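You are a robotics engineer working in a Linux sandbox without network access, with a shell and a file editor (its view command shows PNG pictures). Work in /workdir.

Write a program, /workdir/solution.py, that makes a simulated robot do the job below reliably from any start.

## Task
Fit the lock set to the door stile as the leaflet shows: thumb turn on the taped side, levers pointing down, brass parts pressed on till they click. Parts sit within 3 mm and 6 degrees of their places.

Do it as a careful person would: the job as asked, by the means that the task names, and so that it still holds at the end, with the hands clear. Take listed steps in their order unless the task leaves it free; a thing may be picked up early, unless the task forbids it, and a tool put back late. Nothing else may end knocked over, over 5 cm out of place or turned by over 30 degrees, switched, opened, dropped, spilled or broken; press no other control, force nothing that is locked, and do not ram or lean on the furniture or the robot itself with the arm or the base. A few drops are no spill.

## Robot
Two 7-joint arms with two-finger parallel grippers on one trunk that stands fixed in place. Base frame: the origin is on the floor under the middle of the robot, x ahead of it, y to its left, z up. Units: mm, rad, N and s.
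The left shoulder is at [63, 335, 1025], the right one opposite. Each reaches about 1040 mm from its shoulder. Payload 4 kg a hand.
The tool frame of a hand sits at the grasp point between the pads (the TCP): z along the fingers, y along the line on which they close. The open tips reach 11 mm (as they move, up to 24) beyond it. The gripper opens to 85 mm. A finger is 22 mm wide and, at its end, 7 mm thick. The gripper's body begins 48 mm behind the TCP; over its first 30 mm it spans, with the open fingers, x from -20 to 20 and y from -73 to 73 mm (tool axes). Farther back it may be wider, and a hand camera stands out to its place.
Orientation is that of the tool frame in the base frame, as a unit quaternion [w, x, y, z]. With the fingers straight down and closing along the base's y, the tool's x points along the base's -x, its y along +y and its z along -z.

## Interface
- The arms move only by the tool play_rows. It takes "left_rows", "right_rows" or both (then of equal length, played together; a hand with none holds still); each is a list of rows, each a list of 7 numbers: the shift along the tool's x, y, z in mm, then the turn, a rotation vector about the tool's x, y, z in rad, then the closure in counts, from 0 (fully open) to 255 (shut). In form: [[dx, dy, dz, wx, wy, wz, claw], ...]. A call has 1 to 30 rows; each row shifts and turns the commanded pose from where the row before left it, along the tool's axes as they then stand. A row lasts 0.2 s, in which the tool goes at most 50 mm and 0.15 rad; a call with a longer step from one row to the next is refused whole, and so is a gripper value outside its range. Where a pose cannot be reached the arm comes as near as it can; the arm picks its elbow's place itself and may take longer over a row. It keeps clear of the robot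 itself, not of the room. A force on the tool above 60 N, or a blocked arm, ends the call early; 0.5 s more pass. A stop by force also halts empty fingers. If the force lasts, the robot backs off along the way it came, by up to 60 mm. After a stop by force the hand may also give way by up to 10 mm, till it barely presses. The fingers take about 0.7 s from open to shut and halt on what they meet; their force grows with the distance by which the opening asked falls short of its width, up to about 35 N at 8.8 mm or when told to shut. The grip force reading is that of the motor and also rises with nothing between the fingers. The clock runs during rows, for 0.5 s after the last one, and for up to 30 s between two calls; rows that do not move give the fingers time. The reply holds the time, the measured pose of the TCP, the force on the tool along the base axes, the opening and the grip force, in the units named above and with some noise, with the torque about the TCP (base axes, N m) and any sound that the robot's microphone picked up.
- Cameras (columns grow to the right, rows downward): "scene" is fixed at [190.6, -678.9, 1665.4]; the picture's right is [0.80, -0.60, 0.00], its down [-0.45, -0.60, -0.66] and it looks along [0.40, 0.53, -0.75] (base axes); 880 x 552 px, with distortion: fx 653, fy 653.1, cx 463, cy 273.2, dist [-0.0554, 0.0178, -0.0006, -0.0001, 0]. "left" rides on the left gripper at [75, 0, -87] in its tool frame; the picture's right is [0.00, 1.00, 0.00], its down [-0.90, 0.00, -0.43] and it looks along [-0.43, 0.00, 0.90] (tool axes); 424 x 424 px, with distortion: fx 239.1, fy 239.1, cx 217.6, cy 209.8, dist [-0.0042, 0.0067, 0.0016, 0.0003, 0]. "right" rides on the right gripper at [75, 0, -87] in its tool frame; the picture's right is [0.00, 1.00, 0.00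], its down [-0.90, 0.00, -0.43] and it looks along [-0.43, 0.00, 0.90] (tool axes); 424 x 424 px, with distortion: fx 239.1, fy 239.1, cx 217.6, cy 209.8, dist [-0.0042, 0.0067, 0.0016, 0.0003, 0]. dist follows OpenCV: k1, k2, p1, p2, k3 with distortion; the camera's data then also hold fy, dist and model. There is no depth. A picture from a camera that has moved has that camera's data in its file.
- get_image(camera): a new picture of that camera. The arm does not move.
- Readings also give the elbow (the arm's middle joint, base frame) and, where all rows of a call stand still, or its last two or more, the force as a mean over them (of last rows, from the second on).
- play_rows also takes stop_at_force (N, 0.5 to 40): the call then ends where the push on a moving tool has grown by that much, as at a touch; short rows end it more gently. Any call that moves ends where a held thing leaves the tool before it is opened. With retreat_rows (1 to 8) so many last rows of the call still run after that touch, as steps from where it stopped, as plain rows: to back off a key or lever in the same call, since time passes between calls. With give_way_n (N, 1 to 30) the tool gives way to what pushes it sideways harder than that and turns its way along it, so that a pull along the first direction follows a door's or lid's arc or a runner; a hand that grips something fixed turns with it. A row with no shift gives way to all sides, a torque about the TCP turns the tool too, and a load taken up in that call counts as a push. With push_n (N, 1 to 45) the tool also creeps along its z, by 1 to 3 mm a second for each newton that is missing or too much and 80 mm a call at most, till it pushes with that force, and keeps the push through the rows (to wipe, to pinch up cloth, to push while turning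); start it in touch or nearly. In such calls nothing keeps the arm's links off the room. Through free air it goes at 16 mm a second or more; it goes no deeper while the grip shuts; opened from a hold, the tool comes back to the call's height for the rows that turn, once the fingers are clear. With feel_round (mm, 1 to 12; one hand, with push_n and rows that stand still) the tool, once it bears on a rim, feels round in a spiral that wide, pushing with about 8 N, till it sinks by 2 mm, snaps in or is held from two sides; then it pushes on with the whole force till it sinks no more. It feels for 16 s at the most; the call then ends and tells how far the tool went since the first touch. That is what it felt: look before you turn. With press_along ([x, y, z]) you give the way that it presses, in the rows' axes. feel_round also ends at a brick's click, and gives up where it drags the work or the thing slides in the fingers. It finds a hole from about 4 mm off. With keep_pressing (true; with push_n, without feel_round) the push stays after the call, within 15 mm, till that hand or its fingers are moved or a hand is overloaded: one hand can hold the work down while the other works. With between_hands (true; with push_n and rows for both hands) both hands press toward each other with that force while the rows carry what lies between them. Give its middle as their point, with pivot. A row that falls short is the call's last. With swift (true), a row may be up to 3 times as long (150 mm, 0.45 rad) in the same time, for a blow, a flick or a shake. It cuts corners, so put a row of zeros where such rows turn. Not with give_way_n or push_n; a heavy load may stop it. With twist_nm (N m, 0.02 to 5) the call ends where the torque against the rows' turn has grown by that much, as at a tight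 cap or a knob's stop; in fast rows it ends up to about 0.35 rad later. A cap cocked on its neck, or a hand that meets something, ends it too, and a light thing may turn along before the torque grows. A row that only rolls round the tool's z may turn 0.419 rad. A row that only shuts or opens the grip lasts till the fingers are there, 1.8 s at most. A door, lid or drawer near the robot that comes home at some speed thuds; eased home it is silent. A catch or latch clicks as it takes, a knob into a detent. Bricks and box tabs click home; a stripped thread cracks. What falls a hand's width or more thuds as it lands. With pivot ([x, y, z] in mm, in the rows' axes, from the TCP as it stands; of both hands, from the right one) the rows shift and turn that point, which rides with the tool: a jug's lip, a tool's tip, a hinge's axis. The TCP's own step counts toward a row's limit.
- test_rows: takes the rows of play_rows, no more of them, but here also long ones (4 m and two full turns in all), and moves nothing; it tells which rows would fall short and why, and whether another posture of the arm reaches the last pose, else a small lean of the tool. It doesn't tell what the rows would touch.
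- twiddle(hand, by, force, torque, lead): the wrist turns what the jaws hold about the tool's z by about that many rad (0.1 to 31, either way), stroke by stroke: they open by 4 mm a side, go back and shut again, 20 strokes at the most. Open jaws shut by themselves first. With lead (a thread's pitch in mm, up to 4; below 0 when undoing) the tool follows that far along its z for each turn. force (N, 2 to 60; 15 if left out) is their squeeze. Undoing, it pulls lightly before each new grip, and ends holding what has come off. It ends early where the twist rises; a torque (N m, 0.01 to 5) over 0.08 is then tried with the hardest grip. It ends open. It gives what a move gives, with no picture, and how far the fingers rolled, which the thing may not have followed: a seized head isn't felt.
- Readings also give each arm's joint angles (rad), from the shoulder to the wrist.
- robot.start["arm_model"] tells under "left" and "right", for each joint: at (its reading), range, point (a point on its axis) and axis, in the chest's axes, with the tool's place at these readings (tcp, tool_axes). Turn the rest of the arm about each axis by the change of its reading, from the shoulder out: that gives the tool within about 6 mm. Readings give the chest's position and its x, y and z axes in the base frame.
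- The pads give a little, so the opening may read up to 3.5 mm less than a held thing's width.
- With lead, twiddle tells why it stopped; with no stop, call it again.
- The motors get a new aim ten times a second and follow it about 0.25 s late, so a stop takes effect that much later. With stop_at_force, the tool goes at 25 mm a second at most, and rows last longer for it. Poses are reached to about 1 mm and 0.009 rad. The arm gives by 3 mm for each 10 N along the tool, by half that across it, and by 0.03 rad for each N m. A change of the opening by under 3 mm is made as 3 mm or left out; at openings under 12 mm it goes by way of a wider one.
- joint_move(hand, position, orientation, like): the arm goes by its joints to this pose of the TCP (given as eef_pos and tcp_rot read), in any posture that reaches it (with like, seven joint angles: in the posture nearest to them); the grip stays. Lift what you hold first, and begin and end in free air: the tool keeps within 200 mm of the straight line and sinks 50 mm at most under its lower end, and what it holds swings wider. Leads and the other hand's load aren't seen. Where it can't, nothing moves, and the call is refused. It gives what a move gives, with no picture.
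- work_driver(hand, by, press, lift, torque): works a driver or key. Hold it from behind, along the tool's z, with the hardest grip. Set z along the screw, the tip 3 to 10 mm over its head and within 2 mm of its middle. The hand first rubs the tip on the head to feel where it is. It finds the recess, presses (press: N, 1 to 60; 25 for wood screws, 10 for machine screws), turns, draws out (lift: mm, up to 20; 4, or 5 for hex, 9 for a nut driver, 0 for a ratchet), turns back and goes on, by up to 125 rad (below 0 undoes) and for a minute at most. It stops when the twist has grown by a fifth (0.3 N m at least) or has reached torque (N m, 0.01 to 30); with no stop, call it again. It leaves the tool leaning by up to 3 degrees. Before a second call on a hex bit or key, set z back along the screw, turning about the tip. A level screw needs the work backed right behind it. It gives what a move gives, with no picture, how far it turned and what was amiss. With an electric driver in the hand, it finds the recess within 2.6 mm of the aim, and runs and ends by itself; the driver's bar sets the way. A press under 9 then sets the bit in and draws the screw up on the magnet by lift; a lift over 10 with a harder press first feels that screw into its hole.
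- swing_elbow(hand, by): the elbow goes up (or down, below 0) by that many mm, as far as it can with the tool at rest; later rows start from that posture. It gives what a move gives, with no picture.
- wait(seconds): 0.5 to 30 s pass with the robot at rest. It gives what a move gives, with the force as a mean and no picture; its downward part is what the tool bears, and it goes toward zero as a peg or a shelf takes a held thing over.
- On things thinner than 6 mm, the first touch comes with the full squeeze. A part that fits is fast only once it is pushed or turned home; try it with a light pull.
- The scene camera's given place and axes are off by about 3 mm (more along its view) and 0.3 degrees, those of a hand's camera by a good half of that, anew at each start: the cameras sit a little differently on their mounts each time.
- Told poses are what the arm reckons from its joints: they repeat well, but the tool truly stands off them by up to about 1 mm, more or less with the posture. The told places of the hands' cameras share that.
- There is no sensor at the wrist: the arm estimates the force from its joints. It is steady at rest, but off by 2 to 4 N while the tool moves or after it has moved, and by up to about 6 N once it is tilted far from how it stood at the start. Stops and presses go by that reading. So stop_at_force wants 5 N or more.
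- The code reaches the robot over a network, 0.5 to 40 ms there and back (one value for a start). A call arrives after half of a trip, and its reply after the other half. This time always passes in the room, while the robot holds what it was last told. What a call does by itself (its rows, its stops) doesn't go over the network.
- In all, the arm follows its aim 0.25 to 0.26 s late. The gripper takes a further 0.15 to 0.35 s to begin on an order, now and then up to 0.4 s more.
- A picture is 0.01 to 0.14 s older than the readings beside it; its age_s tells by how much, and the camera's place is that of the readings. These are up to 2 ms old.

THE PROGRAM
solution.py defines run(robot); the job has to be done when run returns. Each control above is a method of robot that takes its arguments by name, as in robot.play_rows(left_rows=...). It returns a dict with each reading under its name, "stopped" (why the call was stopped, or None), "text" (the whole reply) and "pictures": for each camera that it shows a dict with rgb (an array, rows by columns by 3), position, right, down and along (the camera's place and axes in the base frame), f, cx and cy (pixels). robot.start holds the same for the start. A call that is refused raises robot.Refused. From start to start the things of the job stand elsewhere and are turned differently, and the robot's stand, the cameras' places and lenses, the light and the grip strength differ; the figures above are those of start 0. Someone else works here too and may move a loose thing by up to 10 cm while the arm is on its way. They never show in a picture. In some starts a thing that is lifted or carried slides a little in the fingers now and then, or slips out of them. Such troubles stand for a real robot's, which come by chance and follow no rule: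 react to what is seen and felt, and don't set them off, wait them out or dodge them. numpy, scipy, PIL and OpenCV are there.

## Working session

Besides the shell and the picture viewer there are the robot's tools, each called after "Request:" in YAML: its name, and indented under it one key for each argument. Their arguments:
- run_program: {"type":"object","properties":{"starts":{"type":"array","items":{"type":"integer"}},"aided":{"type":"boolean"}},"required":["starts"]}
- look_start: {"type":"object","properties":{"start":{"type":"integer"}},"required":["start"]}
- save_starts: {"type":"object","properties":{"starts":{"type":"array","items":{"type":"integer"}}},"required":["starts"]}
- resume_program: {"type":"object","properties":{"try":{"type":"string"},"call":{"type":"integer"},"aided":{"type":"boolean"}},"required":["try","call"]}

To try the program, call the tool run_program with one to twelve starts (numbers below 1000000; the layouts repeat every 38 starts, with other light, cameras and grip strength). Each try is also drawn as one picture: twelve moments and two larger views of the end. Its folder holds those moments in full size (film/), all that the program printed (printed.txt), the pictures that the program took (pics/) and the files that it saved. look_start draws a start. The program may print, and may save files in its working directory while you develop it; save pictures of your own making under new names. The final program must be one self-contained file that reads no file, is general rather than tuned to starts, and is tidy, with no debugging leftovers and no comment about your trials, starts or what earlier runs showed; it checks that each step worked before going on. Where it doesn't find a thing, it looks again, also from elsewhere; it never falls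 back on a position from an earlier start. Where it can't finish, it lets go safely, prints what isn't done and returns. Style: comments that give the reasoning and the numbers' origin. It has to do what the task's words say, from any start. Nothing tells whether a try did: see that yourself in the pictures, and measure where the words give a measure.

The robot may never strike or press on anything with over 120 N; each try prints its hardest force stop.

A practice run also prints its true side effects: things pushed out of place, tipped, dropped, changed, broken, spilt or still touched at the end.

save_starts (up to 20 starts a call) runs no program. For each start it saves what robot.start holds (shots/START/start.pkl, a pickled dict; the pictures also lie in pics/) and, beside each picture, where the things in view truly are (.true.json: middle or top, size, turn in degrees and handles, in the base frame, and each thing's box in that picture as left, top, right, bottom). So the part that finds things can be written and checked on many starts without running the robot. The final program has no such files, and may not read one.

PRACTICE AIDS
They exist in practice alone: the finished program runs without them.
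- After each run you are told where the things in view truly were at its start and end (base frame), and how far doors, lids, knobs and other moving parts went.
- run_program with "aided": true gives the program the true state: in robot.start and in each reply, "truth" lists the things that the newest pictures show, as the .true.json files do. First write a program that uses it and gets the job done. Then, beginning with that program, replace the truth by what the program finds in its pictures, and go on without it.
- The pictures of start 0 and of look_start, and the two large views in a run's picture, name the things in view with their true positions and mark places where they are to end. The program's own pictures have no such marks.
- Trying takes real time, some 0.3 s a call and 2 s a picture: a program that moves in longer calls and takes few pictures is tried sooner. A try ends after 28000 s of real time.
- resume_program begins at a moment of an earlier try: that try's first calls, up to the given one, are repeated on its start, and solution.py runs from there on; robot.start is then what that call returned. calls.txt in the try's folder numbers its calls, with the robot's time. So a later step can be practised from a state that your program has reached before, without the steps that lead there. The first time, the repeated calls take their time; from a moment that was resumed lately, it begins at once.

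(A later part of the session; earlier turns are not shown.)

```bash
cd /workdir && cat src/j_job.py
```

```text
# ---------------------------------------------------------------------------
# The job.
# ---------------------------------------------------------------------------

LEFT, RIGHT = 1, -1  # the faces of the stile; the tape is on the right one


class Step:
    """A part's place in the stile's frame, its number in the leaflet and the spindle that it goes over."""

    def __init__(self, number, title, place, over=None):
        self.number, self.title, self.place, self.over = number, title, place, over
        self.side = int(np.sign(round(place[1, 3])))
        self.kind = title.removeprefix("left ").removeprefix("right ")


# The lock's forend lies under the 3 mm faceplate, a lever on its 10 mm rose.
STEPS = [Step(2, "lock", shift(z=-3)),
         Step(3, "long spindle", seat(RIGHT, LEVER_X) @ shift(z=-HALF_THICK)),
         Step(3, "short spindle", seat(RIGHT, TURN_X) @ shift(z=-HALF_THICK)),
         Step(4, "faceplate", np.eye(4)),
         Step(5, "indicator", seat(LEFT, TURN_X), "short spindle"),
         Step(6, "thumb turn", seat(RIGHT, TURN_X), "short spindle"),
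         Step(7, "right rose", seat(RIGHT, LEVER_X), "long spindle"),
         Step(7, "left rose", seat(LEFT, LEVER_X), "long spindle"),
         Step(8, "right lever", seat(RIGHT, LEVER_X) @ shift(z=10), "long spindle"),
         Step(8, "left lever", seat(LEFT, LEVER_X) @ shift(z=10), "long spindle")]


class Job:
    def __init__(self, robot):
        self.rig = Rig(robot)
        self.bench = Bench(self.rig)
        self.parts = {}  # by step

    # -- holding --

    def grasp(self, part, arm, grip, at):
        """Shut the fingers on a part that is `at` a pose."""
        arm.open_to(0)
        arm.rest()
        if not arm.holds(grip.width) and (grip.reach is grip.T or arm.width < grip.width):
            raise Trouble(f"the fingers shut to {arm.width:.0f} mm, not to {grip.width:.0f}")
        # The pads centre the part and square it up; only its place along them is as it was seen.
        off = inv(arm.at) @ at @ grip.T
        part.arm, part.grip = arm, grip
        self.note_hold(part, shift(off[0, 3], 0, off[2, 3]) @ turn(Y, rotvec(off)[1]) @ inv(grip.T))

    def note_hold(self, part, held):
        part.held, part.arm.load = held, placed(held, part.kind.balls)

    def check_hold(self, part):
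        if not part.arm.holds(part.grip.width):
            raise Trouble("it slipped out of the fingers")

    def let_go(self, arm, width):
        arm.open_to(width + LEEWAY)
        arm.load = np.zeros((0, 4))
        arm.withdraw()

    # -- from the bench to a hand --

    def pick(self, part, planner):
        """Take a part up, unless a closer look shows that it no longer lies as planned for."""
        plan = planner.pick(part.at)
        if plan is None:
            raise Trouble("no hand can get at it")
        _, arm, grip, T = plan
        part.failures.append((arm, grip))
        arm.other.park()
        arm.withdraw()
        arm.open_to(OPEN)
        arm.travel(T @ shift(z=-HOVER), approach(T, NEAR, 0))
        for distance in (NEAR, 0):
            view = arm.look()
            self.bench.refresh(view, part, anew=distance > 0)
            if part.at is None:
                return
            if distance and part.disturbed and len(part.failures) > 1 and "spindle" in part.kind.name:
                self.bench.gauge(part, [view] + arm.look_aside())
            planned = T
            T = min((part.at @ like @ grip.reach for like in part.kind.turns), key=lambda pose_: gap(pose_, planned)[1])
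            length, angle = gap(T, planned)
            if length > 25 or angle > 0.4 or np.isinf(planner.way_down(arm, T, grip)):
                return
            arm.open_to(grip.width + LEEWAY)
            arm.glide(T @ shift(z=-NEAR))
        part.doubted = False
        if arm.creep(T, 8) and arm.creep(T, 8) and gap(arm.at, T)[0] > 2.5:
            raise Trouble("the fingers met something")
        arm.settle(T, 0.8)
        part.doubted = True
        self.grasp(part, arm, grip, T @ inv(grip.T))
        part.doubted = False
        part.failures.pop()
        self.bench.forget(part)
        *_, aside, up, arm.haven = planner.way_out(arm)
        if gap(arm.aimed, aside)[0] > 10:
            arm.glide(shift(z=3) @ arm.aimed)
            arm.glide(aside, step=8)
        arm.glide(up, step=10)
        arm.withdraw()
        self.check_hold(part)
        if part.kind.name == "rose" and part.disturbed and is_flipped(arm.look(), arm.at @ part.held):
            flipped = part.held @ shift(z=10) @ UPSIDE_DOWN
            part.grip, like = min(itertools.product(part.kind.grips, part.kind.turns),
                                  key=lambda pair: gap(flipped @ pair[1] @ pair[0].T, np.eye(4))[1])
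            self.note_hold(part, flipped @ like)

    def hand_over(self, part, meeting):
        _, tool, like, grip = meeting
        giver, taker, width = part.arm, part.arm.other, part.grip.width
        part.misses += 1
        taker.park()
        giver.travel(tool, approach(tool, 70))
        T = giver.at @ part.held @ like @ grip.T
        taker.open_to(OPEN)
        taker.travel(T @ shift(z=-80), [T])
        self.check_hold(part)
        # The taker goes by what its own camera sees, as the two arms disagree by up to 2 mm.
        at = held_pose(part, taker.look(), giver.at, (2, 2, 2, 1.5, 1.5, 1.5), []) @ like
        taker.open_to(grip.width + LEEWAY)
        taker.glide(at @ grip.T @ shift(z=-50))
        if taker.creep(at @ grip.T, 8) and taker.creep(at @ grip.T, 8):
            raise Trouble("the taking hand met something")
        taker.settle(at @ grip.T, 0.8)
        self.grasp(part, taker, grip, at)
        part.misses, giver.haven, taker.haven = 0, tool @ shift(z=-70), taker.aimed
        self.let_go(giver, width)
        giver.park()

    def set_down(self, part, planner):
        arm, grip = part.arm, part.grip
        lie, spot, T = planner.relay(arm, grip)
        arm.other.park()
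        arm.travel(T @ shift(z=-HOVER), approach(T, NEAR, 0))
        T = T @ inv(grip.T) @ inv(part.held)
        arm.glide(shift(z=25) @ T)
        if arm.creep(shift(z=-1) @ T):
            arm.creep(shift(z=-1) @ T)
        part.arm, part.misses, part.disturbed = None, 0, True
        self.bench.lay(part, lie, spot)
        self.let_go(arm, grip.width)

    # -- from the hand to its place --

    def touch(self, part, frame, beyond, ways=None):
        """Creep with the finger tips up to a part at `frame` (stile's frame), and `beyond`.

        Returns the arm and the way that it goes.
        """
        arm, button = touch_pose(self.bench, part, frame, ways or part.kind.buttons)
        route = [self.bench.stile @ frame @ shift(z=z) @ button.T for z in (80, 0)]
        arm.withdraw()
        arm.open_to(OPEN)
        if not len(arm.other.load):
            arm.make_way(route)
        arm.travel(route[0], route[1:])
        T, way = stile_in(self.bench, [arm.look()]) @ frame @ button.T, -(self.bench.stile @ frame)[:3, 2]
        arm.open_to(button.width)
        arm.settle(pose(-(part.kind.short + 12) * way) @ T, 0.8)
        arm.tare()
        if not (arm.creep(pose(beyond * way) @ T, 10) and arm.creep(pose(beyond * way) @ T, 10)) and beyond <= 0:
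            arm.settle(pose(beyond * way) @ T, 0.5)
        return arm, way

    def back_up(self, spindle, arm):
        """Hold finger tips at a spindle's end, since a light touch slides it through the lock."""
        self.touch(spindle, spindle.place if works_on(arm, spindle.place) else spindle.place @ UPSIDE_DOWN, beyond=-0.3)

    def press_home(self, part, arm, way):
        """Push till it clicks, which the parts do at 15 to 30 N."""
        for force in (24, 38):
            if "snap" not in self.rig.heard:
                arm.push(way, force)
        part.clicked |= "snap" in self.rig.heard

    def line_up(self, part, goal):
        """Hold a part just before its place; returns that place as the holding arm sees it."""
        arm, kind, stile = part.arm, part.kind, self.bench.stile

        def tool(height):
            return stile @ goal @ shift(z=height) @ inv(part.held)

        def look():
            view = arm.look()
            view.screens.append((kind.model, arm.at @ part.held))
            self.check_hold(part)
            return view

        route = [tool(height) for height in (kind.entry + STAND_OFF, kind.entry, kind.short)]
        arm.other.park()
        arm.travel(shift(y=arm.side * kind.peek) @ route[0], route[1:])
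        views = [look()]
        arm.haven = route[0]
        arm.glide(route[0])
        watch(self.bench, arm.other, part, route[1] @ part.held, lambda way: abs(way @ route[1][:3, 1]), route[1:])
        for height in (kind.entry + STAND_OFF, kind.entry):
            arm.glide(tool(height))
            views.append(look())
            stile, across = stile_in(self.bench, views), arm.other.look()
            # The stile is in both hands' pictures, and ties the one to the other.
            seen = stile_in(self.bench, [across], [hand_screen(arm), (kind.model, arm.at @ part.held)])
            hand = seen @ inv(stile) @ arm.at
            self.note_hold(part, inv(hand) @ held_pose(part, across, hand, (1.5, 0.25, 1.5, 0.1, 2, 0.1), [(STILE, seen)]))
        return stile @ goal

    def feed(self, part, place, height):
        """Slide a lined-up part in as far as a height over its place, feeling round where it meets a rim."""
        arm, reached, feels, post = part.arm, np.inf, 0, part.arm.other.aimed
        arm.settle(place @ shift(z=part.kind.entry) @ inv(part.held))
        arm.tare()
        self.rig.heard.clear()
        for _ in range(10):
            arm.creep(part.brought(place, height or -3))
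            if part.off(place)[2] < height + 4:
                return
            # A second stop at one place is a rim, and not the wandering force reading.  A hand that
            # backs the spindle gives way by 2 mm at each stop; that is no headway, and is taken back.
            if part.off(place)[2] > reached - 3:
                feels += 1
                if feels > 3 or np.linalg.norm(part.off(place)[:2]) > 5:
                    break
                given = gap(arm.other.aimed, post)[0]
                if given > 1:
                    arm.glide(pose(given * place[:3, 2]) @ arm.aimed)
                    arm.other.glide(post, step=2)
                arm.rub(-place[:3, 2], 8, feel_round=3)
                # Feeling round leans the hand by up to 7 degrees; that is undone about the mouth.
                mouth = place @ shift(z=part.kind.mouth)
                lean = rotvec(inv(mouth) @ arm.at @ part.held) * (1, 1, 0)
                arm.glide(mouth @ turn(-lean) @ inv(mouth) @ arm.aimed, step=6)
            reached = part.off(place)[2]
        if part.off(place)[2] > height + 4:
            raise Trouble("it doesn't go in")

    def centre_spindle(self, lever, place):
        """Draw the long spindle back from the bottom of the first lever's socket, 4 mm off its place.

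        The second lever jams on it when canted by 9 degrees, and so drags it; canted about a point
        between socket and pads, it puts no side load on it.  Pushed 6 mm aside (about 8 N), the
        lever brakes it in the lock instead, and slides in again without it.
        """
        arm, pivot = lever.arm, lever.held @ shift(z=24)
        cant = min((pivot @ turn(X, angle * DEG) @ inv(pivot) for angle in (9, -9)), key=lambda cant: arm.strain([arm.aimed @ cant]))
        arm.glide(arm.aimed @ cant, step=12)
        arm.rest()
        drawn = lever.off(place)[2] + 5.8  # about 2 mm are lost to play, and to drag on the way back
        for _ in range(4):
            if abs(lever.off(place)[2] - drawn) > 0.7:
                arm.glide(lever.brought(place, drawn), step=2)
                arm.rest()
        arm.glide(arm.aimed @ inv(cant), step=12)
        arm.glide(pose(6 * place[:3, 1]) @ arm.aimed, step=3)
        arm.glide(lever.brought(place, 2), step=2)

    def insert(self, part, step, goal):
        arm, kind = part.arm, part.kind
        place = self.line_up(part, goal)
        way = -place[:3, 2]
        part.misses += 1
        # After a slide the fingers may stand further forward; what they can't push in is pressed later.
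        short = next((h for h in kind.short + np.arange(5) if self.rig.room.gap(placed(
            self.bench.stile @ goal @ shift(z=h) @ inv(part.held), hand_balls(part.grip.width)), skip=[part]) > -1), None)
        if short is None:
            raise Trouble("it has slid too far in the fingers")
        capped = any(other.over == step.over and other.side != step.side and other.kind != "rose" and self.parts[other].done
                     for other in STEPS)
        if step.over and not capped:
            self.back_up(self.bench.all(step.over)[0], arm.other)
        post = arm.other.aimed
        if step.kind == "lever" and capped:
            self.feed(part, place, 3)
            self.centre_spindle(part, place)
        else:
            self.feed(part, place, short)
        if short:
            arm.glide(part.brought(place, short))
        elif kind.clicks:
            self.press_home(part, arm, way)
        else:
            arm.push(way, 10)
        if step.kind == "lever" and not capped:
            # The second lever may or may not shove the spindle to the socket's bottom; this makes it certain.
            arm.other.creep(pose(-6 * way) @ post, 10)
        part.pressed, part.misses = not short, 0
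        self.bench.fix(part, goal)
        self.let_go(arm, part.grip.width)
        part.clicked |= "snap" in self.rig.heard

    def secure(self, part):
        """See whether a part is at its place; if not quite, push it the rest of the way with the finger tips."""
        out = stands_out(self.bench, part) if part.pressed or part.clicked else 0
        silent = part.kind.clicks and not part.clicked
        if part.pressed and abs(out) < 2 + 0.4 * min(part.misses, 3) and not (silent and part.misses < 4):
            part.done = True
            return
        if part.misses > 4:
            raise Trouble("it doesn't go home")
        part.misses += 1
        self.rig.heard.clear()
        if silent and part.pressed and part.kind.name == "faceplate":
            # With half a millimetre of room a side, it may rest on the recess's rim: nudge it from both sides.
            # Of the circle, 6 mm take a finger to its edge and 2 mm are lost to friction.
            arm, way = self.touch(part, part.place, 5, ASTRIDE)
            arm.rub(way, 7, circling=9.5)
        # A spindle that has gone in too far is pushed back from its other end.
        overshot = out < -2 and "spindle" in part.kind.name
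        arm, way = self.touch(part, part.place @ UPSIDE_DOWN if overshot else part.place, beyond=3 if part.kind.clicks else 0)
        if part.kind.clicks:
            self.press_home(part, arm, way)
        if part.kind.clicks and not part.clicked:
            # It rests on a rim, off which circling tips may drag it.
            arm.rub(way, 10, circling=2.5)
            self.press_home(part, arm, way)
        part.pressed = True
        arm.withdraw()
        part.clicked |= "snap" in self.rig.heard

    # -- steps --

    def share_out(self):
        """Of two like parts, each is taken on its own side, so that it needn't be carried high over the stile."""
        for step in STEPS:
            spare = [part for part in self.bench.all(step.kind) if part not in self.parts.values()]
            self.parts[step] = max(spare, key=lambda part: 0 if part.at is None else step.side * (part.at - self.bench.stile)[1, 3])

    def next_step(self):
        """In the leaflet's order; within one of its numbers, first the part that lies nearest the stile,
        before the other one is in the way."""
        def order(step):
            at = self.parts[step].at
            return step.number, 0 if at is None else np.linalg.norm((at - self.bench.stile)[:2, 3])
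        return min((step for step in STEPS if not self.parts[step].done), key=order, default=None)

    def advance(self, part, step, planner):
        """Do the next thing that the part needs."""
        if part.place is not None:
            self.secure(part)
        elif part.arm is None and part.at is None:
            self.bench.find(part)
        elif part.arm is None:
            self.pick(part, planner)
        elif part.misses > 1 or "pop" in self.rig.sounds:
            self.set_down(part, planner)
        elif (part.arm, part.grip) in planner.finals:
            self.insert(part, step, planner.way_in(part.arm, part.grip)[1])
        elif planner.meeting(part.arm, part.grip):
            self.hand_over(part, planner.meeting(part.arm, part.grip))
        else:
            self.set_down(part, planner)

    def recover(self, part, step):
        """After trouble: note whether the part is still held, and get the hands into free air."""
        if part.arm is not None:
            arm = part.arm
            arm.rest()
            if not arm.holds(part.grip.width):
                at = inv(self.bench.stile) @ arm.at @ part.held
                part.arm, part.last, part.disturbed, part.misses = None, arm.at[:3, 3], True, 0
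                # What slips on its way in may stay there; only the lock falls far enough into its place to thud.
                if gap(at, step.place)[0] < part.kind.entry and (step.kind == "lock" or "thud" not in self.rig.heard):
                    self.bench.fix(part, min((step.place @ like for like in part.kind.turns), key=lambda T: gap(T, at)[1]))
        for arm in self.rig.arms:
            if arm is part.arm:
                arm.withdraw()
            else:
                self.let_go(arm, arm.width if arm.claw == 255 else arm.width - LEEWAY)

    def mind_pops(self, spindle):
        """A pop is a brass part coming loose: all that can have done so at that spindle are to be seen to again."""
        if "pop" in self.rig.sounds:
            levers = [step.side for step in STEPS if step.kind == "lever" and self.parts[step].place is not None]
            for step in STEPS:
                if spindle and step.over == spindle and not (step.kind == "rose" and step.side in levers):
                    self.parts[step].pressed = self.parts[step].done = False
                    self.parts[step].misses = 0
        self.rig.sounds.clear()

    def do(self, step):
        part = self.parts[step]
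        planner, troubles = Planner(self.bench, part, step.place), []
        for _ in range(40):
            try:
                self.advance(part, step, planner)
            except Lost:
                self.bench.unfix(part)
            except Trouble as trouble:
                troubles.append(str(trouble))
                print(f"{step.title}: {trouble}")
                self.recover(part, step)
            if part.done or (part.arm is None and "pop" in self.rig.sounds):
                return
            if len(troubles) > 9 or "it wasn't found" in troubles:
                break
        if part.arm is not None:
            self.set_down(part, planner)
        raise Trouble(f"the {step.title} couldn't be fitted")

    def finish(self):
        """Take the hands out of the way."""
        for arm in self.rig.arms:
            try:
                arm.park()
            except Trouble as trouble:
                print(trouble)


def run(robot):
    job = Job(robot)
    try:
        job.bench.survey()
        job.share_out()
        for _ in range(2 * len(STEPS)):
            step = job.next_step()
            if step:
                job.do(step)
                job.mind_pops(step.over)
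    except Trouble as trouble:
        print(f"Stopped: {trouble}")
    job.finish()
    undone = [step.title for step in STEPS if step not in job.parts or not job.parts[step].done]
    undone += [f"{step.title} (no click was heard)" for step, part in job.parts.items()
               if part.done and part.kind.clicks and not part.clicked]
    print("Not done: " + ", ".join(undone) if undone else "The lock set is fitted.")
```

```bash
cd /workdir && cat src/e_arm.py
```

```text
# ---------------------------------------------------------------------------
# Moving.  The robot doesn't keep clear of the room, so postures are chosen here.
# ---------------------------------------------------------------------------

# Link lengths and joint ranges (less a margin) from the robot's arm model.
UPPER_ARM, FOREARM, HAND_LENGTH = 420.8, 314.4, 309.5
JOINT_RANGE = np.array([2.95, 2.1, 2.95, 2.45, 2.95, 1.97, 2.95])
OPEN = 85.0
OPEN_BALLS = hand_balls(OPEN)
TOUCH = 6.0  # N; the force reading wanders by up to 4 N while the tool moves
SLIP = "left the tool"  # how the robot words a stop for a part that has slipped out


class Trouble(Exception):
    """Something didn't go as planned; the message says what."""


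class Lost(Exception):
    """A part isn't seen at its place."""


def cheapest(options):
    """The least of tuples that begin with a cost, or None if none is finite."""
    return min((option for option in options if np.isfinite(option[0])), key=lambda option: option[0], default=None)


def eyes_round(point, distance, rises):
    """Places at a distance from a point: at each rise (degrees) a ring of them, about 25 degrees apart."""
    return [(rise, point + distance * apply(roll @ turn(Y, -rise * DEG), X))
            for rise in rises for roll in rolls(max(1, 4 * round(4 * np.cos(rise * DEG) + 0.4)))]


def placed(T, balls):
    return np.column_stack([apply(T, balls[:, :3]), balls[:, 3]])


def between(balls, others):
    """The least gap from each set of balls (..., n, 4) to other balls (m, 4)."""
    gaps = (cdist(balls[..., :3].reshape(-1, 3), others[:, :3]) - others[:, 3]).min(1)
    return (gaps.reshape(balls.shape[:-1]) - balls[..., 3]).min(-1)


class Room:
    """What stands about, as each thing's boxes and rods."""

    def __init__(self):
        self.things = {}
        self.top = np.zeros(2), np.zeros(2)  # the middle and the half sizes of the bench's top

    def put(self, key, model, T):
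        solids = [solid for solid in model if not isinstance(solid, Mark)]
        frames = [inv(T @ solid.frame @ pose((solid.low + solid.high) / 2))[:3] for solid in solids]
        self.things[key] = (np.array(frames), np.array([(solid.high - solid.low) / 2 for solid in solids]),
                            np.array([isinstance(solid, Rod) for solid in solids]))

    def remove(self, key):
        self.things.pop(key, None)

    def gap(self, balls, skip=()):
        """The least gap from each set of balls (..., n, 4) to any thing but those in `skip`."""
        frames, halves, rods = map(np.concatenate, zip(*(self.things[key] for key in self.things if key not in skip)))
        local = balls[..., :3] @ frames[:, :, :3].reshape(-1, 3).T + frames[:, :, 3].ravel()
        local = np.abs(local.reshape(*balls.shape[:-1], -1, 3))
        local[..., rods, 0], local[..., rods, 1] = np.hypot(local[..., rods, 0], local[..., rods, 1]), 0
        out = local - halves
        gaps = np.linalg.norm(np.maximum(out, 0), axis=-1) + np.minimum(out.max(-1), 0)
        return (gaps.min(-1) - balls[..., 3]).min(-1)

    def risk(self, points):
        """What it costs that a part may slip out at these points.

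        From a height of 150 mm it comes to rest within about 70 mm; from higher up it bounces
        further, maybe off the bench.
        """
        bounce = 2 * np.maximum(points[..., 2] - BENCH_Z - 150, 0)
        margin = (self.top[1] - np.abs(points[..., :2] - self.top[0])).min(-1)
        return bounce / 300 + 12 * np.clip(1 - margin / (70 + bounce), 0, 1) ** 2

    def tightness(self, route, widths, part):
        """What it costs to have the hand at these poses and openings; inf where it would touch anything.

        Only the fingers may be at the part, and they may come close to other things too.
        """
        least = 10.0
        for T, width in itertools.product(route, widths):
            least = min(least, self.gap(placed(T, palm_balls(width))))
            if least < 0 or self.gap(placed(T, finger_balls(width)), skip=[part]) < 0:
                return np.inf
        return 0.3 * (10 - least)


def roll_pitch_roll(R):
    """Both ways to write rotations as turns about z, y and z."""
    angles = np.column_stack([np.arctan2(R[:, 1, 2], R[:, 0, 2]), np.arccos(np.clip(R[:, 2, 2], -1, 1)),
                              np.arctan2(R[:, 2, 1], -R[:, 2, 0])])
    return angles, (angles * (1, -1, 1) + (0, np.pi, 0)) % (2 * np.pi) - np.pi


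class Arm:
    def __init__(self, rig, name):
        self.rig, self.name = rig, name
        self.side = 1 if name == "left" else -1
        self.model, self.chest = rig.reading["arm_model"][name], np.array(rig.reading["chest position"])
        self.shoulder = self.chest + (60, self.side * 330, 0)
        # The two arms are mirror images: their roll joints count the opposite way.
        self.signs = np.array([-1, 1, 1, 1, 1, 1, 1]) if name == "left" else np.array([1, 1, -1, 1, -1, 1, -1])
        self.aimed = self.at  # rows add to the commanded pose, which isn't reported
        self.haven = self.at  # the pose in free air from which the hand last went in among things
        self.trail = [self.joints]  # the postures that it has swung through
        self.refused = []  # and those to which the robot wouldn't go
        self.idle_force = np.zeros(3)
        self.claw = 0
        self.load = np.zeros((0, 4))  # balls round what the hand holds, in the tool frame
        self.told_mount = self.mount = None
        # High on the arm's own side, where it is out of the way.
        self.parking = pose((380, self.side * 390, 1150)) @ turn(Z, 0.5 * self.side) @ aim((0, 0, 0), -Z, -X)

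    @property
    def other(self):
        return self.rig.arm(-self.side)

    @property
    def at(self):
        w, x, y, z = self.rig.reading[self.name + "_tcp_rot"]
        return pose(self.rig.reading[self.name + "_eef_pos"], Rotation.from_quat([x, y, z, w]).as_matrix())

    @property
    def joints(self):
        return np.array(self.rig.reading[self.name + "_joint angles"])

    @property
    def width(self):
        return float(np.clip(self.rig.reading[self.name + "_gripper_width"], 0, OPEN))

    @property
    def force(self):
        return np.array(self.rig.reading[self.name + "_ft_force"])

    def holds(self, width):
        """The pads give a little, so the opening may read up to 3.5 mm less than a held thing's width."""
        return max(width - 3.8, width / 2) < self.width < width + 1.6

    # -- kinematics --

    def chain(self, joints):
        """For rows of joint angles: a point on each joint's axis, the axes, and the tool's pose."""
        turned = np.atleast_2d(joints) - self.model["at"]
        ways = unit(self.model["axis"])
        turns = Rotation.from_rotvec((turned[..., None] * ways).reshape(-1, 3)).as_matrix().reshape(-1, 7, 3, 3)
        R, t = np.tile(np.eye(3), (len(turned), 1, 1)), np.tile(self.chest, (len(turned), 1))
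        points, axes = [], []
        for joint, point in enumerate(np.array(self.model["point"])):
            points.append(R @ point + t)
            axes.append(R @ ways[joint])
            R = R @ turns[:, joint]
            t = points[-1] - R @ point
        tool = np.tile(np.eye(4), (len(turned), 1, 1))
        tool[:, :3, :3], tool[:, :3, 3] = R @ np.transpose(self.model["tool_axes"]), R @ self.model["tcp"] + t
        return np.stack(points, 1), np.stack(axes, 1), tool

    def follow(self, joints, T):
        """From each row of joint angles, the nearest that reaches T, and whether it does."""
        for _ in range(6):
            points, axes, tool = self.chain(joints)
            # Turns are weighed by 200 mm, so that they count about as much as shifts.
            twist = Rotation.from_matrix(T[:3, :3] @ tool[:, :3, :3].transpose(0, 2, 1)).as_rotvec()
            miss = np.hstack([T[:3, 3] - tool[:, :3, 3], 200 * twist])
            reached = np.linalg.norm(miss, axis=1) < 1
            if reached.all():
                break
            J = np.dstack([np.cross(axes, tool[:, None, :3, 3] - points), 200 * axes])
            pull = np.linalg.solve(J.transpose(0, 2, 1) @ J + 25 * np.eye(6), miss[..., None])
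            joints = joints + np.clip((J @ pull)[..., 0], -0.4, 0.4)
        # A straight elbow or wrist is singular, and the robot won't swing through it.
        return joints, reached & np.all(np.abs(joints) < JOINT_RANGE, axis=1) & (joints[:, 3] > 0.3) & (joints[:, 5] > 0.2)

    def postures(self, T):
        """Joint angles that reach T, for elbow places from inboard over upright to level outboard.

        They are solved for an ideal shoulder, elbow and wrist, then refined on the arm's model.
        """
        span = apply(T, (0, 0, -HAND_LENGTH)) - self.shoulder
        length = np.linalg.norm(span)
        if not 260 < length < UPPER_ARM + FOREARM - 4:
            return np.zeros((0, 7))
        way, along = span / length, (UPPER_ARM ** 2 - FOREARM ** 2 + length ** 2) / (2 * length)
        up = unit(Z - way * way[2])
        swing = np.arange(-40, 91, 20)[:, None] * DEG
        elbow = along * way + np.sqrt(UPPER_ARM ** 2 - along ** 2) * (
            np.cos(swing) * up + np.sin(swing) * self.side * np.cross(up, way))
        upper, fore = unit(elbow), unit(span - elbow)
        hinge, bend = unit(np.cross(upper, fore)), np.arccos((upper * fore).sum(1))
        forward, backward = roll_pitch_roll(np.stack([np.cross(hinge, upper), hinge, upper], -1))
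        shoulder = np.where(np.abs(forward[:, :1]) < 2.2, forward, backward)  # so that it faces the bench
        wrist = roll_pitch_roll(np.stack([np.cross(hinge, fore), hinge, fore], 1) @ (T[:3, :3] * (-1, -1, 1)))[0]
        found, good = self.follow(np.column_stack([shoulder, bend, wrist]) * self.signs, T)
        return found[good]

    def body(self, joints, carried):
        """Balls round the arm, and the `carried` ones (tool frame), for each row of joint angles."""
        points, _, tool = self.chain(joints)
        shoulder, elbow, wrist = points[:, 1:2], points[:, 3:4], points[:, 5:6]
        share = np.array([0.4, 0.6, 0.8, 1.0])[:, None]
        centres = [shoulder + share * (elbow - shoulder), elbow + share * (wrist - elbow),
                   tool[:, None, :3, 3] + carried[:, :3] @ tool[:, :3, :3].transpose(0, 2, 1)]
        radii = np.r_[55, 55, 62, 72, 50, 50, 52, 62, carried[:, 3]]
        return np.dstack([np.concatenate(centres, 1), np.tile(radii, (len(tool), 1))])

    # -- orders --

    def play(self, rows, **options):
        """Play rows of six numbers; returns whether a touch that was asked for ended them."""
        for first in range(0, len(rows), 30):
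            part = [[float(v) for v in row] + [self.claw] for row in rows[first:first + 30]]
            stopped = self.rig.order(self, "play_rows", **{self.name + "_rows": part}, **options)
            if stopped and not options and SLIP not in stopped:
                raise Trouble(f"the {self.name} arm was {stopped}")
            if stopped or "push_n" in options:
                self.aimed = self.at
                return True
            for row in part:
                self.aimed = self.aimed @ shift(*row[:3]) @ turn(row[3:6])
        return False

    def glide(self, T, step=25.0, **options):
        """Go straight to T, by at most `step` mm and a like angle per row."""
        length, angle = gap(self.aimed, T)
        n = int(np.ceil(max(length / step, angle / (0.004 * step), 1)))
        poses = [blend(self.aimed, T, i / n) for i in range(n + 1)]
        moves = [inv(a) @ b for a, b in zip(poses, poses[1:])]
        return self.play([np.r_[move[:3, 3], rotvec(move)] for move in moves], **options)

    def creep(self, T, force=TOUCH):
        """Go slowly to T; returns whether the hand touched something on the way."""
        return self.glide(T, step=4.0, stop_at_force=force)

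    def rest(self, rows=2):
        """Stand still; the force reading is then a mean."""
        self.play(np.zeros((rows, 6)))

    def settle(self, T, tolerance=0.3):
        """Get the TCP to T; joint friction leaves it up to 1 mm off, differently at each nudge."""
        self.glide(T, step=15)
        for _ in range(8):
            error = inv(self.at) @ T
            if np.linalg.norm(error[:3, 3]) < tolerance and np.linalg.norm(rotvec(error)) < 0.004:
                return
            self.play([np.r_[0.8 * np.clip(error[:3, 3], -5, 5), 0.8 * np.clip(rotvec(error), -0.05, 0.05)], np.zeros(6)])
            self.aimed = T
        if gap(self.at, T)[0] > 2:
            raise Trouble(f"the {self.name} arm falls short of {np.round(T[:3, 3])}")

    def tare(self):
        """Note what the force reading shows in free air: up to 6 N, by the posture."""
        self.rest(3)
        self.idle_force = self.force

    def push(self, way, force):
        """Push along `way` (base axes) up to a force, and ease off.

        The arm gives 0.5 to 0.8 mm for each N; a held part gets the lesser, as it may slide in the pads.
        """
        more = float(np.clip(force - (self.idle_force - self.force) @ way, TOUCH, force))
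        self.glide(pose(((0.5 if len(self.load) else 0.8) * more + 5) * way) @ self.aimed, step=2, stop_at_force=more)

    def rub(self, way, force, circling=0.0, **options):
        """Keep a light push along `way`, at rest or going twice round; the robot goes by its raw reading."""
        along, share = way @ self.at[:3, :3], np.linspace(0, 1, 29 if circling else 5)[:, None]
        across = aim((0, 0, 0), along, Y)[:3, :2].T
        path = circling * np.sqrt(np.abs(np.sin(np.pi * share))) * np.sin(4 * np.pi * share + (0, np.pi / 2)) @ across
        self.play(np.pad(np.diff(path, axis=0), ((0, 0), (0, 3))), press_along=along.tolist(),
                  push_n=float(np.clip(force - self.idle_force @ way, 5, 45)), **options)

    def open_to(self, width):
        """0 shuts the fingers with their full force."""
        claw = int(np.clip(round(255 * (1 - width / OPEN)), 0, 255))
        if claw != self.claw:
            self.claw = claw
            self.rest(1)

    def withdraw(self):
        """Go back into free air by the way the hand came; tips that leave a pressed part may pass for a slip."""
        for _ in range(3):
            if gap(self.aimed, self.haven)[0] > 3:
                self.glide(self.haven, step=12)

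    def swing(self, T, joints, splits=3):
        """Go straight in joint space, in halves where the swing is wide; False if the robot refuses."""
        path = self.chain(np.linspace(self.joints, joints, 9))[2]
        stray = path[:, :3, 3] - np.linspace(path[0, :3, 3], path[-1, :3, 3], 9)
        sink = min(path[0, 2, 3], path[-1, 2, 3]) - path[:, 2, 3].min()
        if not splits or (np.linalg.norm(stray, axis=1).max() < 150 and sink < 30):
            x, y, z, w = Rotation.from_matrix(T[:3, :3]).as_quat().tolist()
            try:
                stopped = self.rig.order(self, "joint_move", hand=self.name, position=T[:3, 3].tolist(),
                                         orientation=[w, x, y, z], like=joints.tolist())
            except self.rig.robot.Refused:
                self.refused.append(joints)
                if splits < 2:
                    return False
            else:
                if stopped:
                    raise Trouble(f"the {self.name} arm was {stopped}")
                self.aimed = self.haven = T
                self.trail.append(self.joints)
                return True
        return self.swing(path[4], (self.joints + joints) / 2, splits - 1) and self.swing(T, joints, splits - 1)

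    # -- planning --

    def carried(self):
        return np.vstack([hand_balls(self.width), self.load])

    def surround(self, parked=False):
        """Balls round the other arm, as it is or as it will be parked, and round the robot's two columns.

        One more fills the space behind and between the shoulders, where the robot won't take an elbow.
        """
        columns = np.array([[*(arm.shoulder - z * Z), 60] for arm in self.rig.arms for z in (0, 100, 200)])
        behind = [*(self.chest + (-140, 0, 300)), 85]
        return np.vstack([columns, behind, self.other.parked if parked else self.other.body(self.other.joints, self.other.carried())[0]])

    def parked(self):
        postures = self.postures(self.parking)
        return self.body(postures[np.abs(postures[:, 2]).argmin()], OPEN_BALLS)[0]

    def room(self, joints, carried, surround):
        """The least gap to the room and to the robot itself, per row of joint angles."""
        balls = self.body(joints, carried)
        return np.minimum(self.rig.room.gap(balls), between(balls[:, 1:], surround) - 10)

    def awkwardness(self, joints, route, surround):
        """What it costs to go along the poses in straight moves from each posture (inf: it can't).

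        A joint near its end, a nearly straight wrist or elbow, things near the arm and past refusals all count.
        """
        cost = 0.5 * sum((np.linalg.norm(joints - refused, axis=1) < 0.6 for refused in self.refused), np.zeros(len(joints)))
        for T in route if len(joints) else ():
            joints, good = self.follow(joints, T)
            room = self.room(joints, WRIST_BALLS, surround)
            strain = np.column_stack([np.abs(joints) - (JOINT_RANGE - 0.35), 0.45 - joints[:, 5], 0.55 - joints[:, 3]])
            here = 20 * (np.maximum(strain, 0) ** 2).sum(1) + np.maximum(70 - room, 0) / 25
            cost = np.maximum(cost, np.where(good & (room > 15), here, np.inf))
        return cost

    def strain(self, route):
        """The cost of a route from the present posture."""
        return self.awkwardness(self.joints[None], route, self.surround())[0]

    def across(self, T):
        """What it costs to reach over to the other arm's side."""
        return max(-self.side * T[1, 3] - 100, 0) / 300

    def effort(self, route):
        """The cost of a route in the best posture, with the other arm parked."""
        surround = self.surround(parked=True)
        cost = self.awkwardness(self.postures(route[0]), route, surround).min(initial=np.inf) + self.across(route[0])
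        cost += max(80 - between(placed(route[0], OPEN_BALLS), surround), 0) / 10
        return cost + 3 * max(cost - 2.5, 0) ** 2  # near the limit a small correction may be out of reach

    def is_clear(self, path, surround):
        """Whether rows of joint angles keep 30 mm off everything, or what their ends do if that is less."""
        carried = self.carried()
        tcp, ends = self.chain(path)[2][:, :3, 3], self.room(path[[0, -1]], carried, surround)
        need = np.min([ends[i] - 3 + 0.1 * np.linalg.norm(tcp - tcp[i], axis=1) for i in (0, -1)], axis=0)
        need = np.minimum(need, 30)
        if tcp[:, 0].min() < 150:  # nothing is known of what stands beside and behind the robot
            return False
        return all(np.all(self.room(path[::every], carried, surround) >= need[::every]) for every in (6, 1))

    def stops(self, ends, surround):
        """Postures in free air to go by: those it came by, above or behind the `ends`, just over the stile, and strewn between."""
        chance = self.rig.chance

        def raised(joints, angle):  # a raised shoulder lifts the hand
            return joints - np.sign(joints[:, 1:2]) * angle * np.eye(7)[1]

        stops = self.trail[-6:] + [raised(ends, angle) for angle in (0.15, 0.3, 0.5)]
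        for end, far in itertools.product(ends[:2, None], (60, 110, 160, 220)):
            T = self.chain(end)[2][0]
            for moved in (shift(z=far) @ T, T @ shift(z=-far), shift(*chance.normal(size=2) * 70, far) @ T):
                joints, good = self.follow(end, moved)
                stops.append(joints[good])
        for end, share, z in itertools.product(ends[1:], (0.1, 0.3, 0.5, 0.7, 0.9), (80, 120)) if len(self.load) else ():
            path = np.array([ends[0], ends[0] + share * (end - ends[0]), end])
            first, T, last = self.chain(path)[2]
            T[:3, 3] = *blend(first, last, share)[:2, 3], STILE_TOP + z
            joints, good = self.follow(path[1:2], T)
            stops.append(joints[good])
        strewn = ends[0] + chance.uniform(0, 1, (200, 1)) * (chance.choice(ends[1:], 200) - ends[0])
        strewn += chance.normal(size=(200, 7)) * chance.uniform(0.1, 0.7, (200, 1))
        stops = np.vstack([*stops, raised(strewn, chance.uniform(0, 0.4, (200, 1)))])
        stops = stops[np.all(np.abs(stops) < JOINT_RANGE, axis=1) & (stops[:, 3] > 0.3) & (stops[:, 5] > 0.2)]
        return stops[self.room(stops, self.carried(), surround) > 35][:120]

    def hazards(self, nodes):
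        """The mean risk to a held part on the leg between each two postures."""
        halves = np.array([nodes[:, None] + share * (nodes - nodes[:, None]) for share in (0.05, 0.23, 0.41)])
        risks = self.rig.room.risk(self.chain(halves.reshape(-1, 7))[2][:, :3, 3]).reshape(halves.shape[:3]).mean(0)
        return (risks + risks.T) / 2

    def courses(self, goals, costs, surround):
        """Clear courses to the goal postures, the shortest first; legs are checked only as they come up."""
        nodes = np.vstack([self.joints, goals])
        nodes = np.vstack([nodes, self.stops(nodes, surround)])
        lengths, checked = cdist(nodes, nodes) * (1 + (self.hazards(nodes) if len(self.load) else 0)) + 0.3, set()
        for _ in range(1000):
            far, before = dijkstra(lengths, indices=0, return_predecessors=True)
            course = [1 + np.argmin(far[1:1 + len(goals)] + 3 * costs)]
            if np.isinf(far[course[0]]):
                return
            while course[0]:
                course.insert(0, before[course[0]])
            legs = list(zip(course, course[1:]))
            if checked.issuperset(legs):
                yield nodes[course[1:]]
                lengths[legs[-1]] = np.inf
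            for a, b in set(legs) - checked:
                path = np.linspace(nodes[a], nodes[b], 3 + int(np.abs(nodes[b] - nodes[a]).max() / 0.05))
                checked |= {(a, b), (b, a)}
                if not self.is_clear(path, surround):
                    lengths[a, b] = lengths[b, a] = np.inf

    def travel(self, T, then=(), ask=True):
        """Go to T through free air, in a posture that suits the straight moves to the poses `then`.

        If the way is barred, an idle other arm is asked to leave.
        """
        self.withdraw()
        route, surround = [T, *then], self.surround()
        goals = self.postures(T)
        costs = self.awkwardness(goals, route, surround)
        if not np.isfinite(costs).any():
            raise Trouble(f"the {self.name} arm can't reach {np.round(T[:3, 3])}")
        length, angle = gap(self.at, T)
        if length < 120 and angle < 0.4:
            path = [self.joints]
            for share in np.linspace(0.2, 1, 5):
                path.append(self.follow(path[-1][None], blend(self.at, T, share))[0][0])
            if self.awkwardness(path[-1][None], route, surround)[0] < costs.min() + 0.4 and self.is_clear(np.array(path), surround):
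                self.haven = T
                self.glide(T)
                return
        best = np.argsort(costs + 0.15 * np.abs(goals - self.joints).sum(1))[:min(4, np.isfinite(costs).sum())]
        for attempt in range(4):
            # After a refusal another course is tried, from wherever the arm has got to.
            for *stops, goal in itertools.islice(self.courses(goals[best], costs[best], surround), attempt, attempt + 1):
                if all(self.swing(self.chain(stop)[2][0], stop) for stop in stops) and self.swing(T, goal):
                    return
        if not ask or self.other.claw == 255 or self.other.is_parked:
            raise Trouble(f"the {self.name} arm finds no clear way to {np.round(T[:3, 3])}")
        self.other.travel(self.other.parking, ask=False)
        self.travel(T, then)

    def make_way(self, route):
        """Send the other arm away if it hinders this one on a route."""
        surround = self.surround()
        if (min(between(placed(T, self.carried()), surround) for T in route) < 30
                or self.awkwardness(self.postures(route[0]), route, surround).min(initial=np.inf) > 1.5):
            self.other.park()

    @property
    def is_parked(self):
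        return gap(self.aimed, self.parking)[0] < 3

    def park(self):
        if not self.is_parked:
            self.travel(self.parking)

    # -- the hand's camera --

    def calibrate(self, picture):
        """Find where the camera really sits from a picture of the open fingers."""
        self.told_mount = inv(self.at) @ View(picture).frame
        views = [View(picture, MOUNT)]
        T = scan(OPEN_HAND, np.eye(4), views, spread(4, 4, 7, step=0.5))
        self.mount = inv(fit(OPEN_HAND, T, views, (1.5, 1.5, 2, 0.15, 0.15, 0.15), reach=2.5)[0]) @ MOUNT

    def view(self, picture):
        tool = View(picture).frame @ inv(self.told_mount)
        return View(picture, tool @ self.mount, [(hand_shape(self.width), tool)])

    def look(self):
        """Pictures are a little older than their poses, so the hand comes to rest first."""
        self.rest()
        return self.view(self.rig.picture(self.name))

    def look_aside(self):
        """Views from 60 mm to the left and the right, as far as there is room."""
        start, views = self.aimed, []
        for T in (start @ shift(y=y) for y in (60, -60)):
            if self.rig.room.gap(placed(T, self.carried())) > 15 and np.isfinite(self.strain([T])):
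                self.glide(T)
                views.append(self.look())
        self.glide(start)
        return views

    def face(self, point, eyes, avoid=np.zeros((0, 4))):
        """Aim the camera at a point from the best of some eyes (cost, place) that the arm comfortably gets to."""
        self.withdraw()
        self.open_to(OPEN)
        surround, options = np.vstack([self.surround(), avoid]), []
        for cost, eye in sorted(eyes, key=lambda item: item[0]):
            if cheapest(options) and cheapest(options)[0] < cost + 0.7:
                break
            for roll in rolls(8):
                # Tipped by 9 degrees, since the fingers fill the bottom of the picture.
                T = aim(eye, point - eye, Y) @ roll @ turn(X, -9 * DEG) @ inv(self.mount)
                room = min(self.rig.room.gap(placed(T, OPEN_BALLS)), between(placed(T, OPEN_BALLS), surround))
                if room > 35:
                    goals = self.postures(T)
                    costs = self.awkwardness(goals, [T], surround) + 0.1 * np.abs(goals - self.joints).sum(1)
                    options.append((cost + costs.min(initial=np.inf) + self.across(T) + max(70 - room, 0) / 40, T))
        if not cheapest(options):
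            raise Trouble(f"the {self.name} arm can't look at {np.round(point)}")
        self.travel(cheapest(options)[1])


class Rig:
    """The robot with its newest readings."""

    def __init__(self, robot):
        self.robot, self.reading = robot, robot.start
        self.arms = Arm(self, "left"), Arm(self, "right")
        self.room = Room()
        self.heard, self.sounds = [], []
        self.chance = np.random.default_rng(0)

    def arm(self, side):
        return self.arms[0 if side > 0 else 1]

    def order(self, arm, control, **arguments):
        """Returns why the move was stopped, or None."""
        self.reading = getattr(self.robot, control)(**arguments)
        heard = re.findall(r"[a-z]+", str(self.reading.get("heard") or ""))
        self.heard += heard
        self.sounds += heard
        stopped = self.reading["stopped"]
        if stopped:
            arm.aimed = arm.at
            if gap(arm.other.aimed, arm.other.at)[0] > 1.5:  # an idle hand that is pressed on gives way too
                arm.other.aimed = arm.other.at
            if control == "joint_move":
                arm.haven = arm.at
            if SLIP in stopped and len(arm.load):
                raise Trouble("it slipped out of the fingers")
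        return stopped

    def picture(self, camera):
        return self.robot.get_image(camera=camera)["pictures"][camera]
```

```bash
cd /workdir && grep -n "======== faceplate" runs/056_start564/log.txt; awk '/======== faceplate/{f=1} f' runs/056_start564/log.txt | cut -c1-240 | head -90
```

```text
152: 210   341 do ======== faceplate cpu 29
 210   341 do ======== faceplate cpu 29
 210   341  pick 
 210   341   pick -> 0.6 right #5 z[ 0.1  0.2 -1. ]
 211   348   travel -> left [ 380.  390. 1150.] q[-1.4  0.2 -1.5  1.5  0.2  1.6  2.6]
 214   353   travel -> right [ 672. -381.  899.] q[-0.   0.8  0.4  1.1 -0.6  1.2  1.7]
 216   354    sight faceplate 0 [ 669.4 -389.6] 0.84
 216   354    sight rest 0 [ 617.6 -370.3] 0.55
 216   354   refresh -> ('pic30', (array([ 669.4, -389.6,  740.6]), 69), [([670.0, -389.0, 761.0], -21.0, 0)])
 220   358    sight faceplate 0 [ 669.5 -389.4] 0.80
 220   358   refresh -> ('pic31', (array([ 669.5, -389.4,  740. ]), 69), [([670.0, -389.0, 761.0], -21.0, 0)])
 222   363   creep -> False right at [ 683.4 -351.9  782.5] F[-0.3  0.2 -0.9] w36.5
 225   366   grasp -> width 23.9 F[ 1.4 -0.4  0.2] off [ 0.   0.  -0.1] [0.  0.2 0. ]
 227   369  pick -> right w24 #5
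 227   369  insert right w24 #5
 228   376   travel -> right [ 660.   47. 1021.] q[ 0.8  0.9  0.8  0.6 -0.5  1.5 -0.4]
 232   382   travel -> left [653. 235. 960.] q[-0.6  1.6 -1.4  0.7 -0.1  1.7  2.5]
 235   384   sight stile pic33 [619.   49.3 920.3] [-0. -0. -0.] 0.66
 237   385   sight stile pic34 [619.7  49.8 919.3] [ 0.  -0.   0.1] 0.7
 237   385   held_pose pic34 w23.9 off [-1.1  0.  -0.6] [ 0.   0.2 -0. ] [0.59, 0.59] err [ 0.7 -0.3  0.7] tilt 0/0
 240   387   sight stile pic35 [619.   49.4 920.3] [-0. -0. -0.] 0.69
 242   388   sight stile pic36 [619.7  49.8 919.3] [-0. -0. -0.] 0.66
 242   388   held_pose pic36 w23.9 off [-0.9  0.  -0.5] [ 0.   0.1 -0. ] [0.68, 0.68] err [0.5 0.6 0.7] tilt 0/0
 252   397   tare -> [ 0.  -0.7 -0.8] [-0.1 -0.2 25.2] [-0.1 -0.1  0.1] F[0. 0. 0.] w23.9 [('l', 50.0), ('s', 49.0)]
 253   399   creep -> False [ 0.1 -0.3  7.4] [-0.1 -0.1  0.1] F[ 0.1 -0.2  0.1] w23.9 [('l', 50.0), ('s', 49.0)]
 256   402  secure 
 258   405   travel -> right [ 613.   47. 1027.] q[ 1.   0.8  0.8  0.8 -0.5  1.4 -0.4]
 260   406   sight stile pic37 [619.9  49.7 920.9] [-0. -0. -0.] 0.64
 263   410   tare -> [-0.1  0.4  0.4] right at [612.   49.2 967.6] F[0. 0. 0.] w0.0
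 264   412   creep -> False right at [612.8  49.8 946.6] F[ 0.1 -1.5  2.4] w0.0
 265   415    # right play_rows snap stopped in row 11 (right hand): the force on the tool changed by as much as was asked; the commanded pose now lies on the row's line, as far along as the tool got
 265   415   push -> 24 right at [612.4  49.4 945.7] F[-0.5 -2.2  1.8] w0.0
 266   417  secure 
 267   418   travel -> left [653. 235. 935.] q[-0.6  1.6 -1.3  0.7 -0.1  1.7  2.5]
 269   419   sight stile pic38 [619.6  49.6 919.1] [-0. -0.  0.] 0.63
 271   425   travel -> left [527. 198. 990.] q[-1.2  1.3 -1.6  2.1  1.1  0.3  2.3]
 273   426   sight stile pic39 [621.5  50.6 919.5] [-0.  0.  0.] 0.64
 276   432   travel -> left [ 454.   48. 1013.] q[ 0.3  0.7 -1.3  2.2  1.7  1.6  0.8]
 278   433   sight stile pic40 [619.9  50.5 921. ] [ 0.  -0.   0.2] 0.71
 278   433   stands_out pic40 lost [0.0, 0.0] ([620.0, 50.0, 919.0], -90.0, 0)
 278   433  find [620.3  47.5 921. ]
 279   443   travel -> right [ 380. -390. 1150.] q[-1.4  0.2 -1.5  1.5  0.2  1.6  2.6]
 280   447   travel -> left [ 620.  164. 1056.] q[-0.3  0.9 -1.3  0.9  0.6  1.6  0.9]
 282   448   sight faceplate 1 [ 631.5 -122.7] 0.20
 283   455   travel -> left [ 574.  209. 1043.] q[-0.5  1.  -1.7  1.2  0.9  1.6  2.4]
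 285   456   sight faceplate 1 [706.8 406.4] 0.40
 285   456   sight faceplate 1 [ 639.3 -324.9] 0.25
 285   456   sight faceplate 1 [757.3 426.4] 0.21
 286   461   travel -> left [ 558.  229. 1048.] q[-0.3  0.7 -1.1  1.3  0.7  1.5  1.6]
 288   462   sight faceplate 1 [691.8 453.8] 0.35
 288   462   sight faceplate 1 [705.7 398.1] 0.21
 289   467   travel -> left [ 404.  209. 1043.] q[-0.8  0.9 -2.   1.8  0.8  1.5  2.1]
 291   468   sight faceplate 0 [ 625.3 -294.7] 0.22
 291   468   sight faceplate 1 [ 640.  -324.9] 0.24
 291   468   sight faceplate 1 [ 610.9 -423.6] 0.24
 291   468   sight faceplate 1 [ 610.4 -423.3] 0.21
 292   473   travel -> left [ 712.  211. 1042.] q[-0.3  1.  -1.5  0.8  1.1  1.6  1.8]
 294   474   sight faceplate 0 [546.4 274.2] 0.21
 294   474   sight faceplate 0 [548.5 274.3] 0.20
 294   474   sight faceplate 1 [550.3 279.2] 0.24
 294   474   sight faceplate 1 [553.6 279.3] 0.22
 294   474   sight faceplate 1 [703.4 397.3] 0.30
 296   483   travel -> right [ 387.   37. 1049.] q[ 0.4  0.7 -1.1  1.3  0.7  1.6  0.9]
 298   484   sight faceplate 1 [ 636.2 -331.4] 0.26
 299   489   travel -> left [ 380.  390. 1150.] q[-1.4  0.2 -1.5  1.5  0.2  1.6  2.6]
 300   492   travel -> right [ 674.  -16. 1043.] q[ 0.3  0.9 -0.8  0.7  0.8  1.5  0.8]
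 302   492   sight faceplate 1 [ 631.2 -329.9] 0.25
 302   492   sight faceplate 1 [ 601.6 -421.9] 0.21
 303   498   travel -> right [ 667. -283. 1045.] q[-0.2  0.8 -0.4  0.7  0.   1.6 -0.2]
 305   499   sight faceplate 1 [ 629.  -324.9] 0.25
 305   499   sight faceplate 1 [ 674.1 -424.6] 0.23
 306   505   travel -> left [ 715.  401. 1042.] q[-0.5  0.8 -0.9  1.   0.7  1.3  1.3]
 308   506   sight faceplate 1 [687.8 396.8] 0.40
 308   506   sight faceplate 1 [674.5 437.1] 0.35
 308   506   sight faceplate 1 [687.3 396.6] 0.41
 309   510   travel -> left [ 510.  402. 1048.] q[-0.6  0.4 -0.7  1.4  0.4  1.4  1.4]
 311   511   sight faceplate 1 [702.  396.1] 0.49
 311   511   sight faceplate 1 [686.8 435.5] 0.43
 311   511   sight faceplate 1 [548.5 270.5] 0.20
 312   520   travel -> right [ 677. -293. 1049.] q[-0.1  0.7 -0.4  0.8  0.4  1.6  2.1]
 314   521   sight faceplate 1 [ 638.  -328.5] 0.26
 315   527   travel -> right [ 411. -426. 1043.] q[-1.6  0.3 -1.3  1.8  0.   1.1  2.7]
 317   528   sight faceplate 1 [812.5 -52.5] 0.21
 317   528   sight faceplate 1 [ 603.9 -414.4] 0.30
 318   532   travel -> left [ 620.  164. 1056.] q[-0.2  0.8 -0.9  0.9  0.3  1.5  1.1]
 320   533   sight faceplate 1 [ 632.7 -118.4] 0.20
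 320   533   sight faceplate 1 [ 632.6 -118.3] 0.20
 321   538   travel -> left [ 620.  334. 1056.] q[-0.5  0.8 -0.9  0.9  0.3  1.6  1.4]
 323   538   sight faceplate 1 [701.9 402.6] 0.41
 323   538   sight faceplate 1 [686.7 441.7] 0.37
 324   542   travel -> left [ 483.  151. 1056.] q[-0.3  0.7 -1.1  1.2  0.3  1.6  1.7]
```

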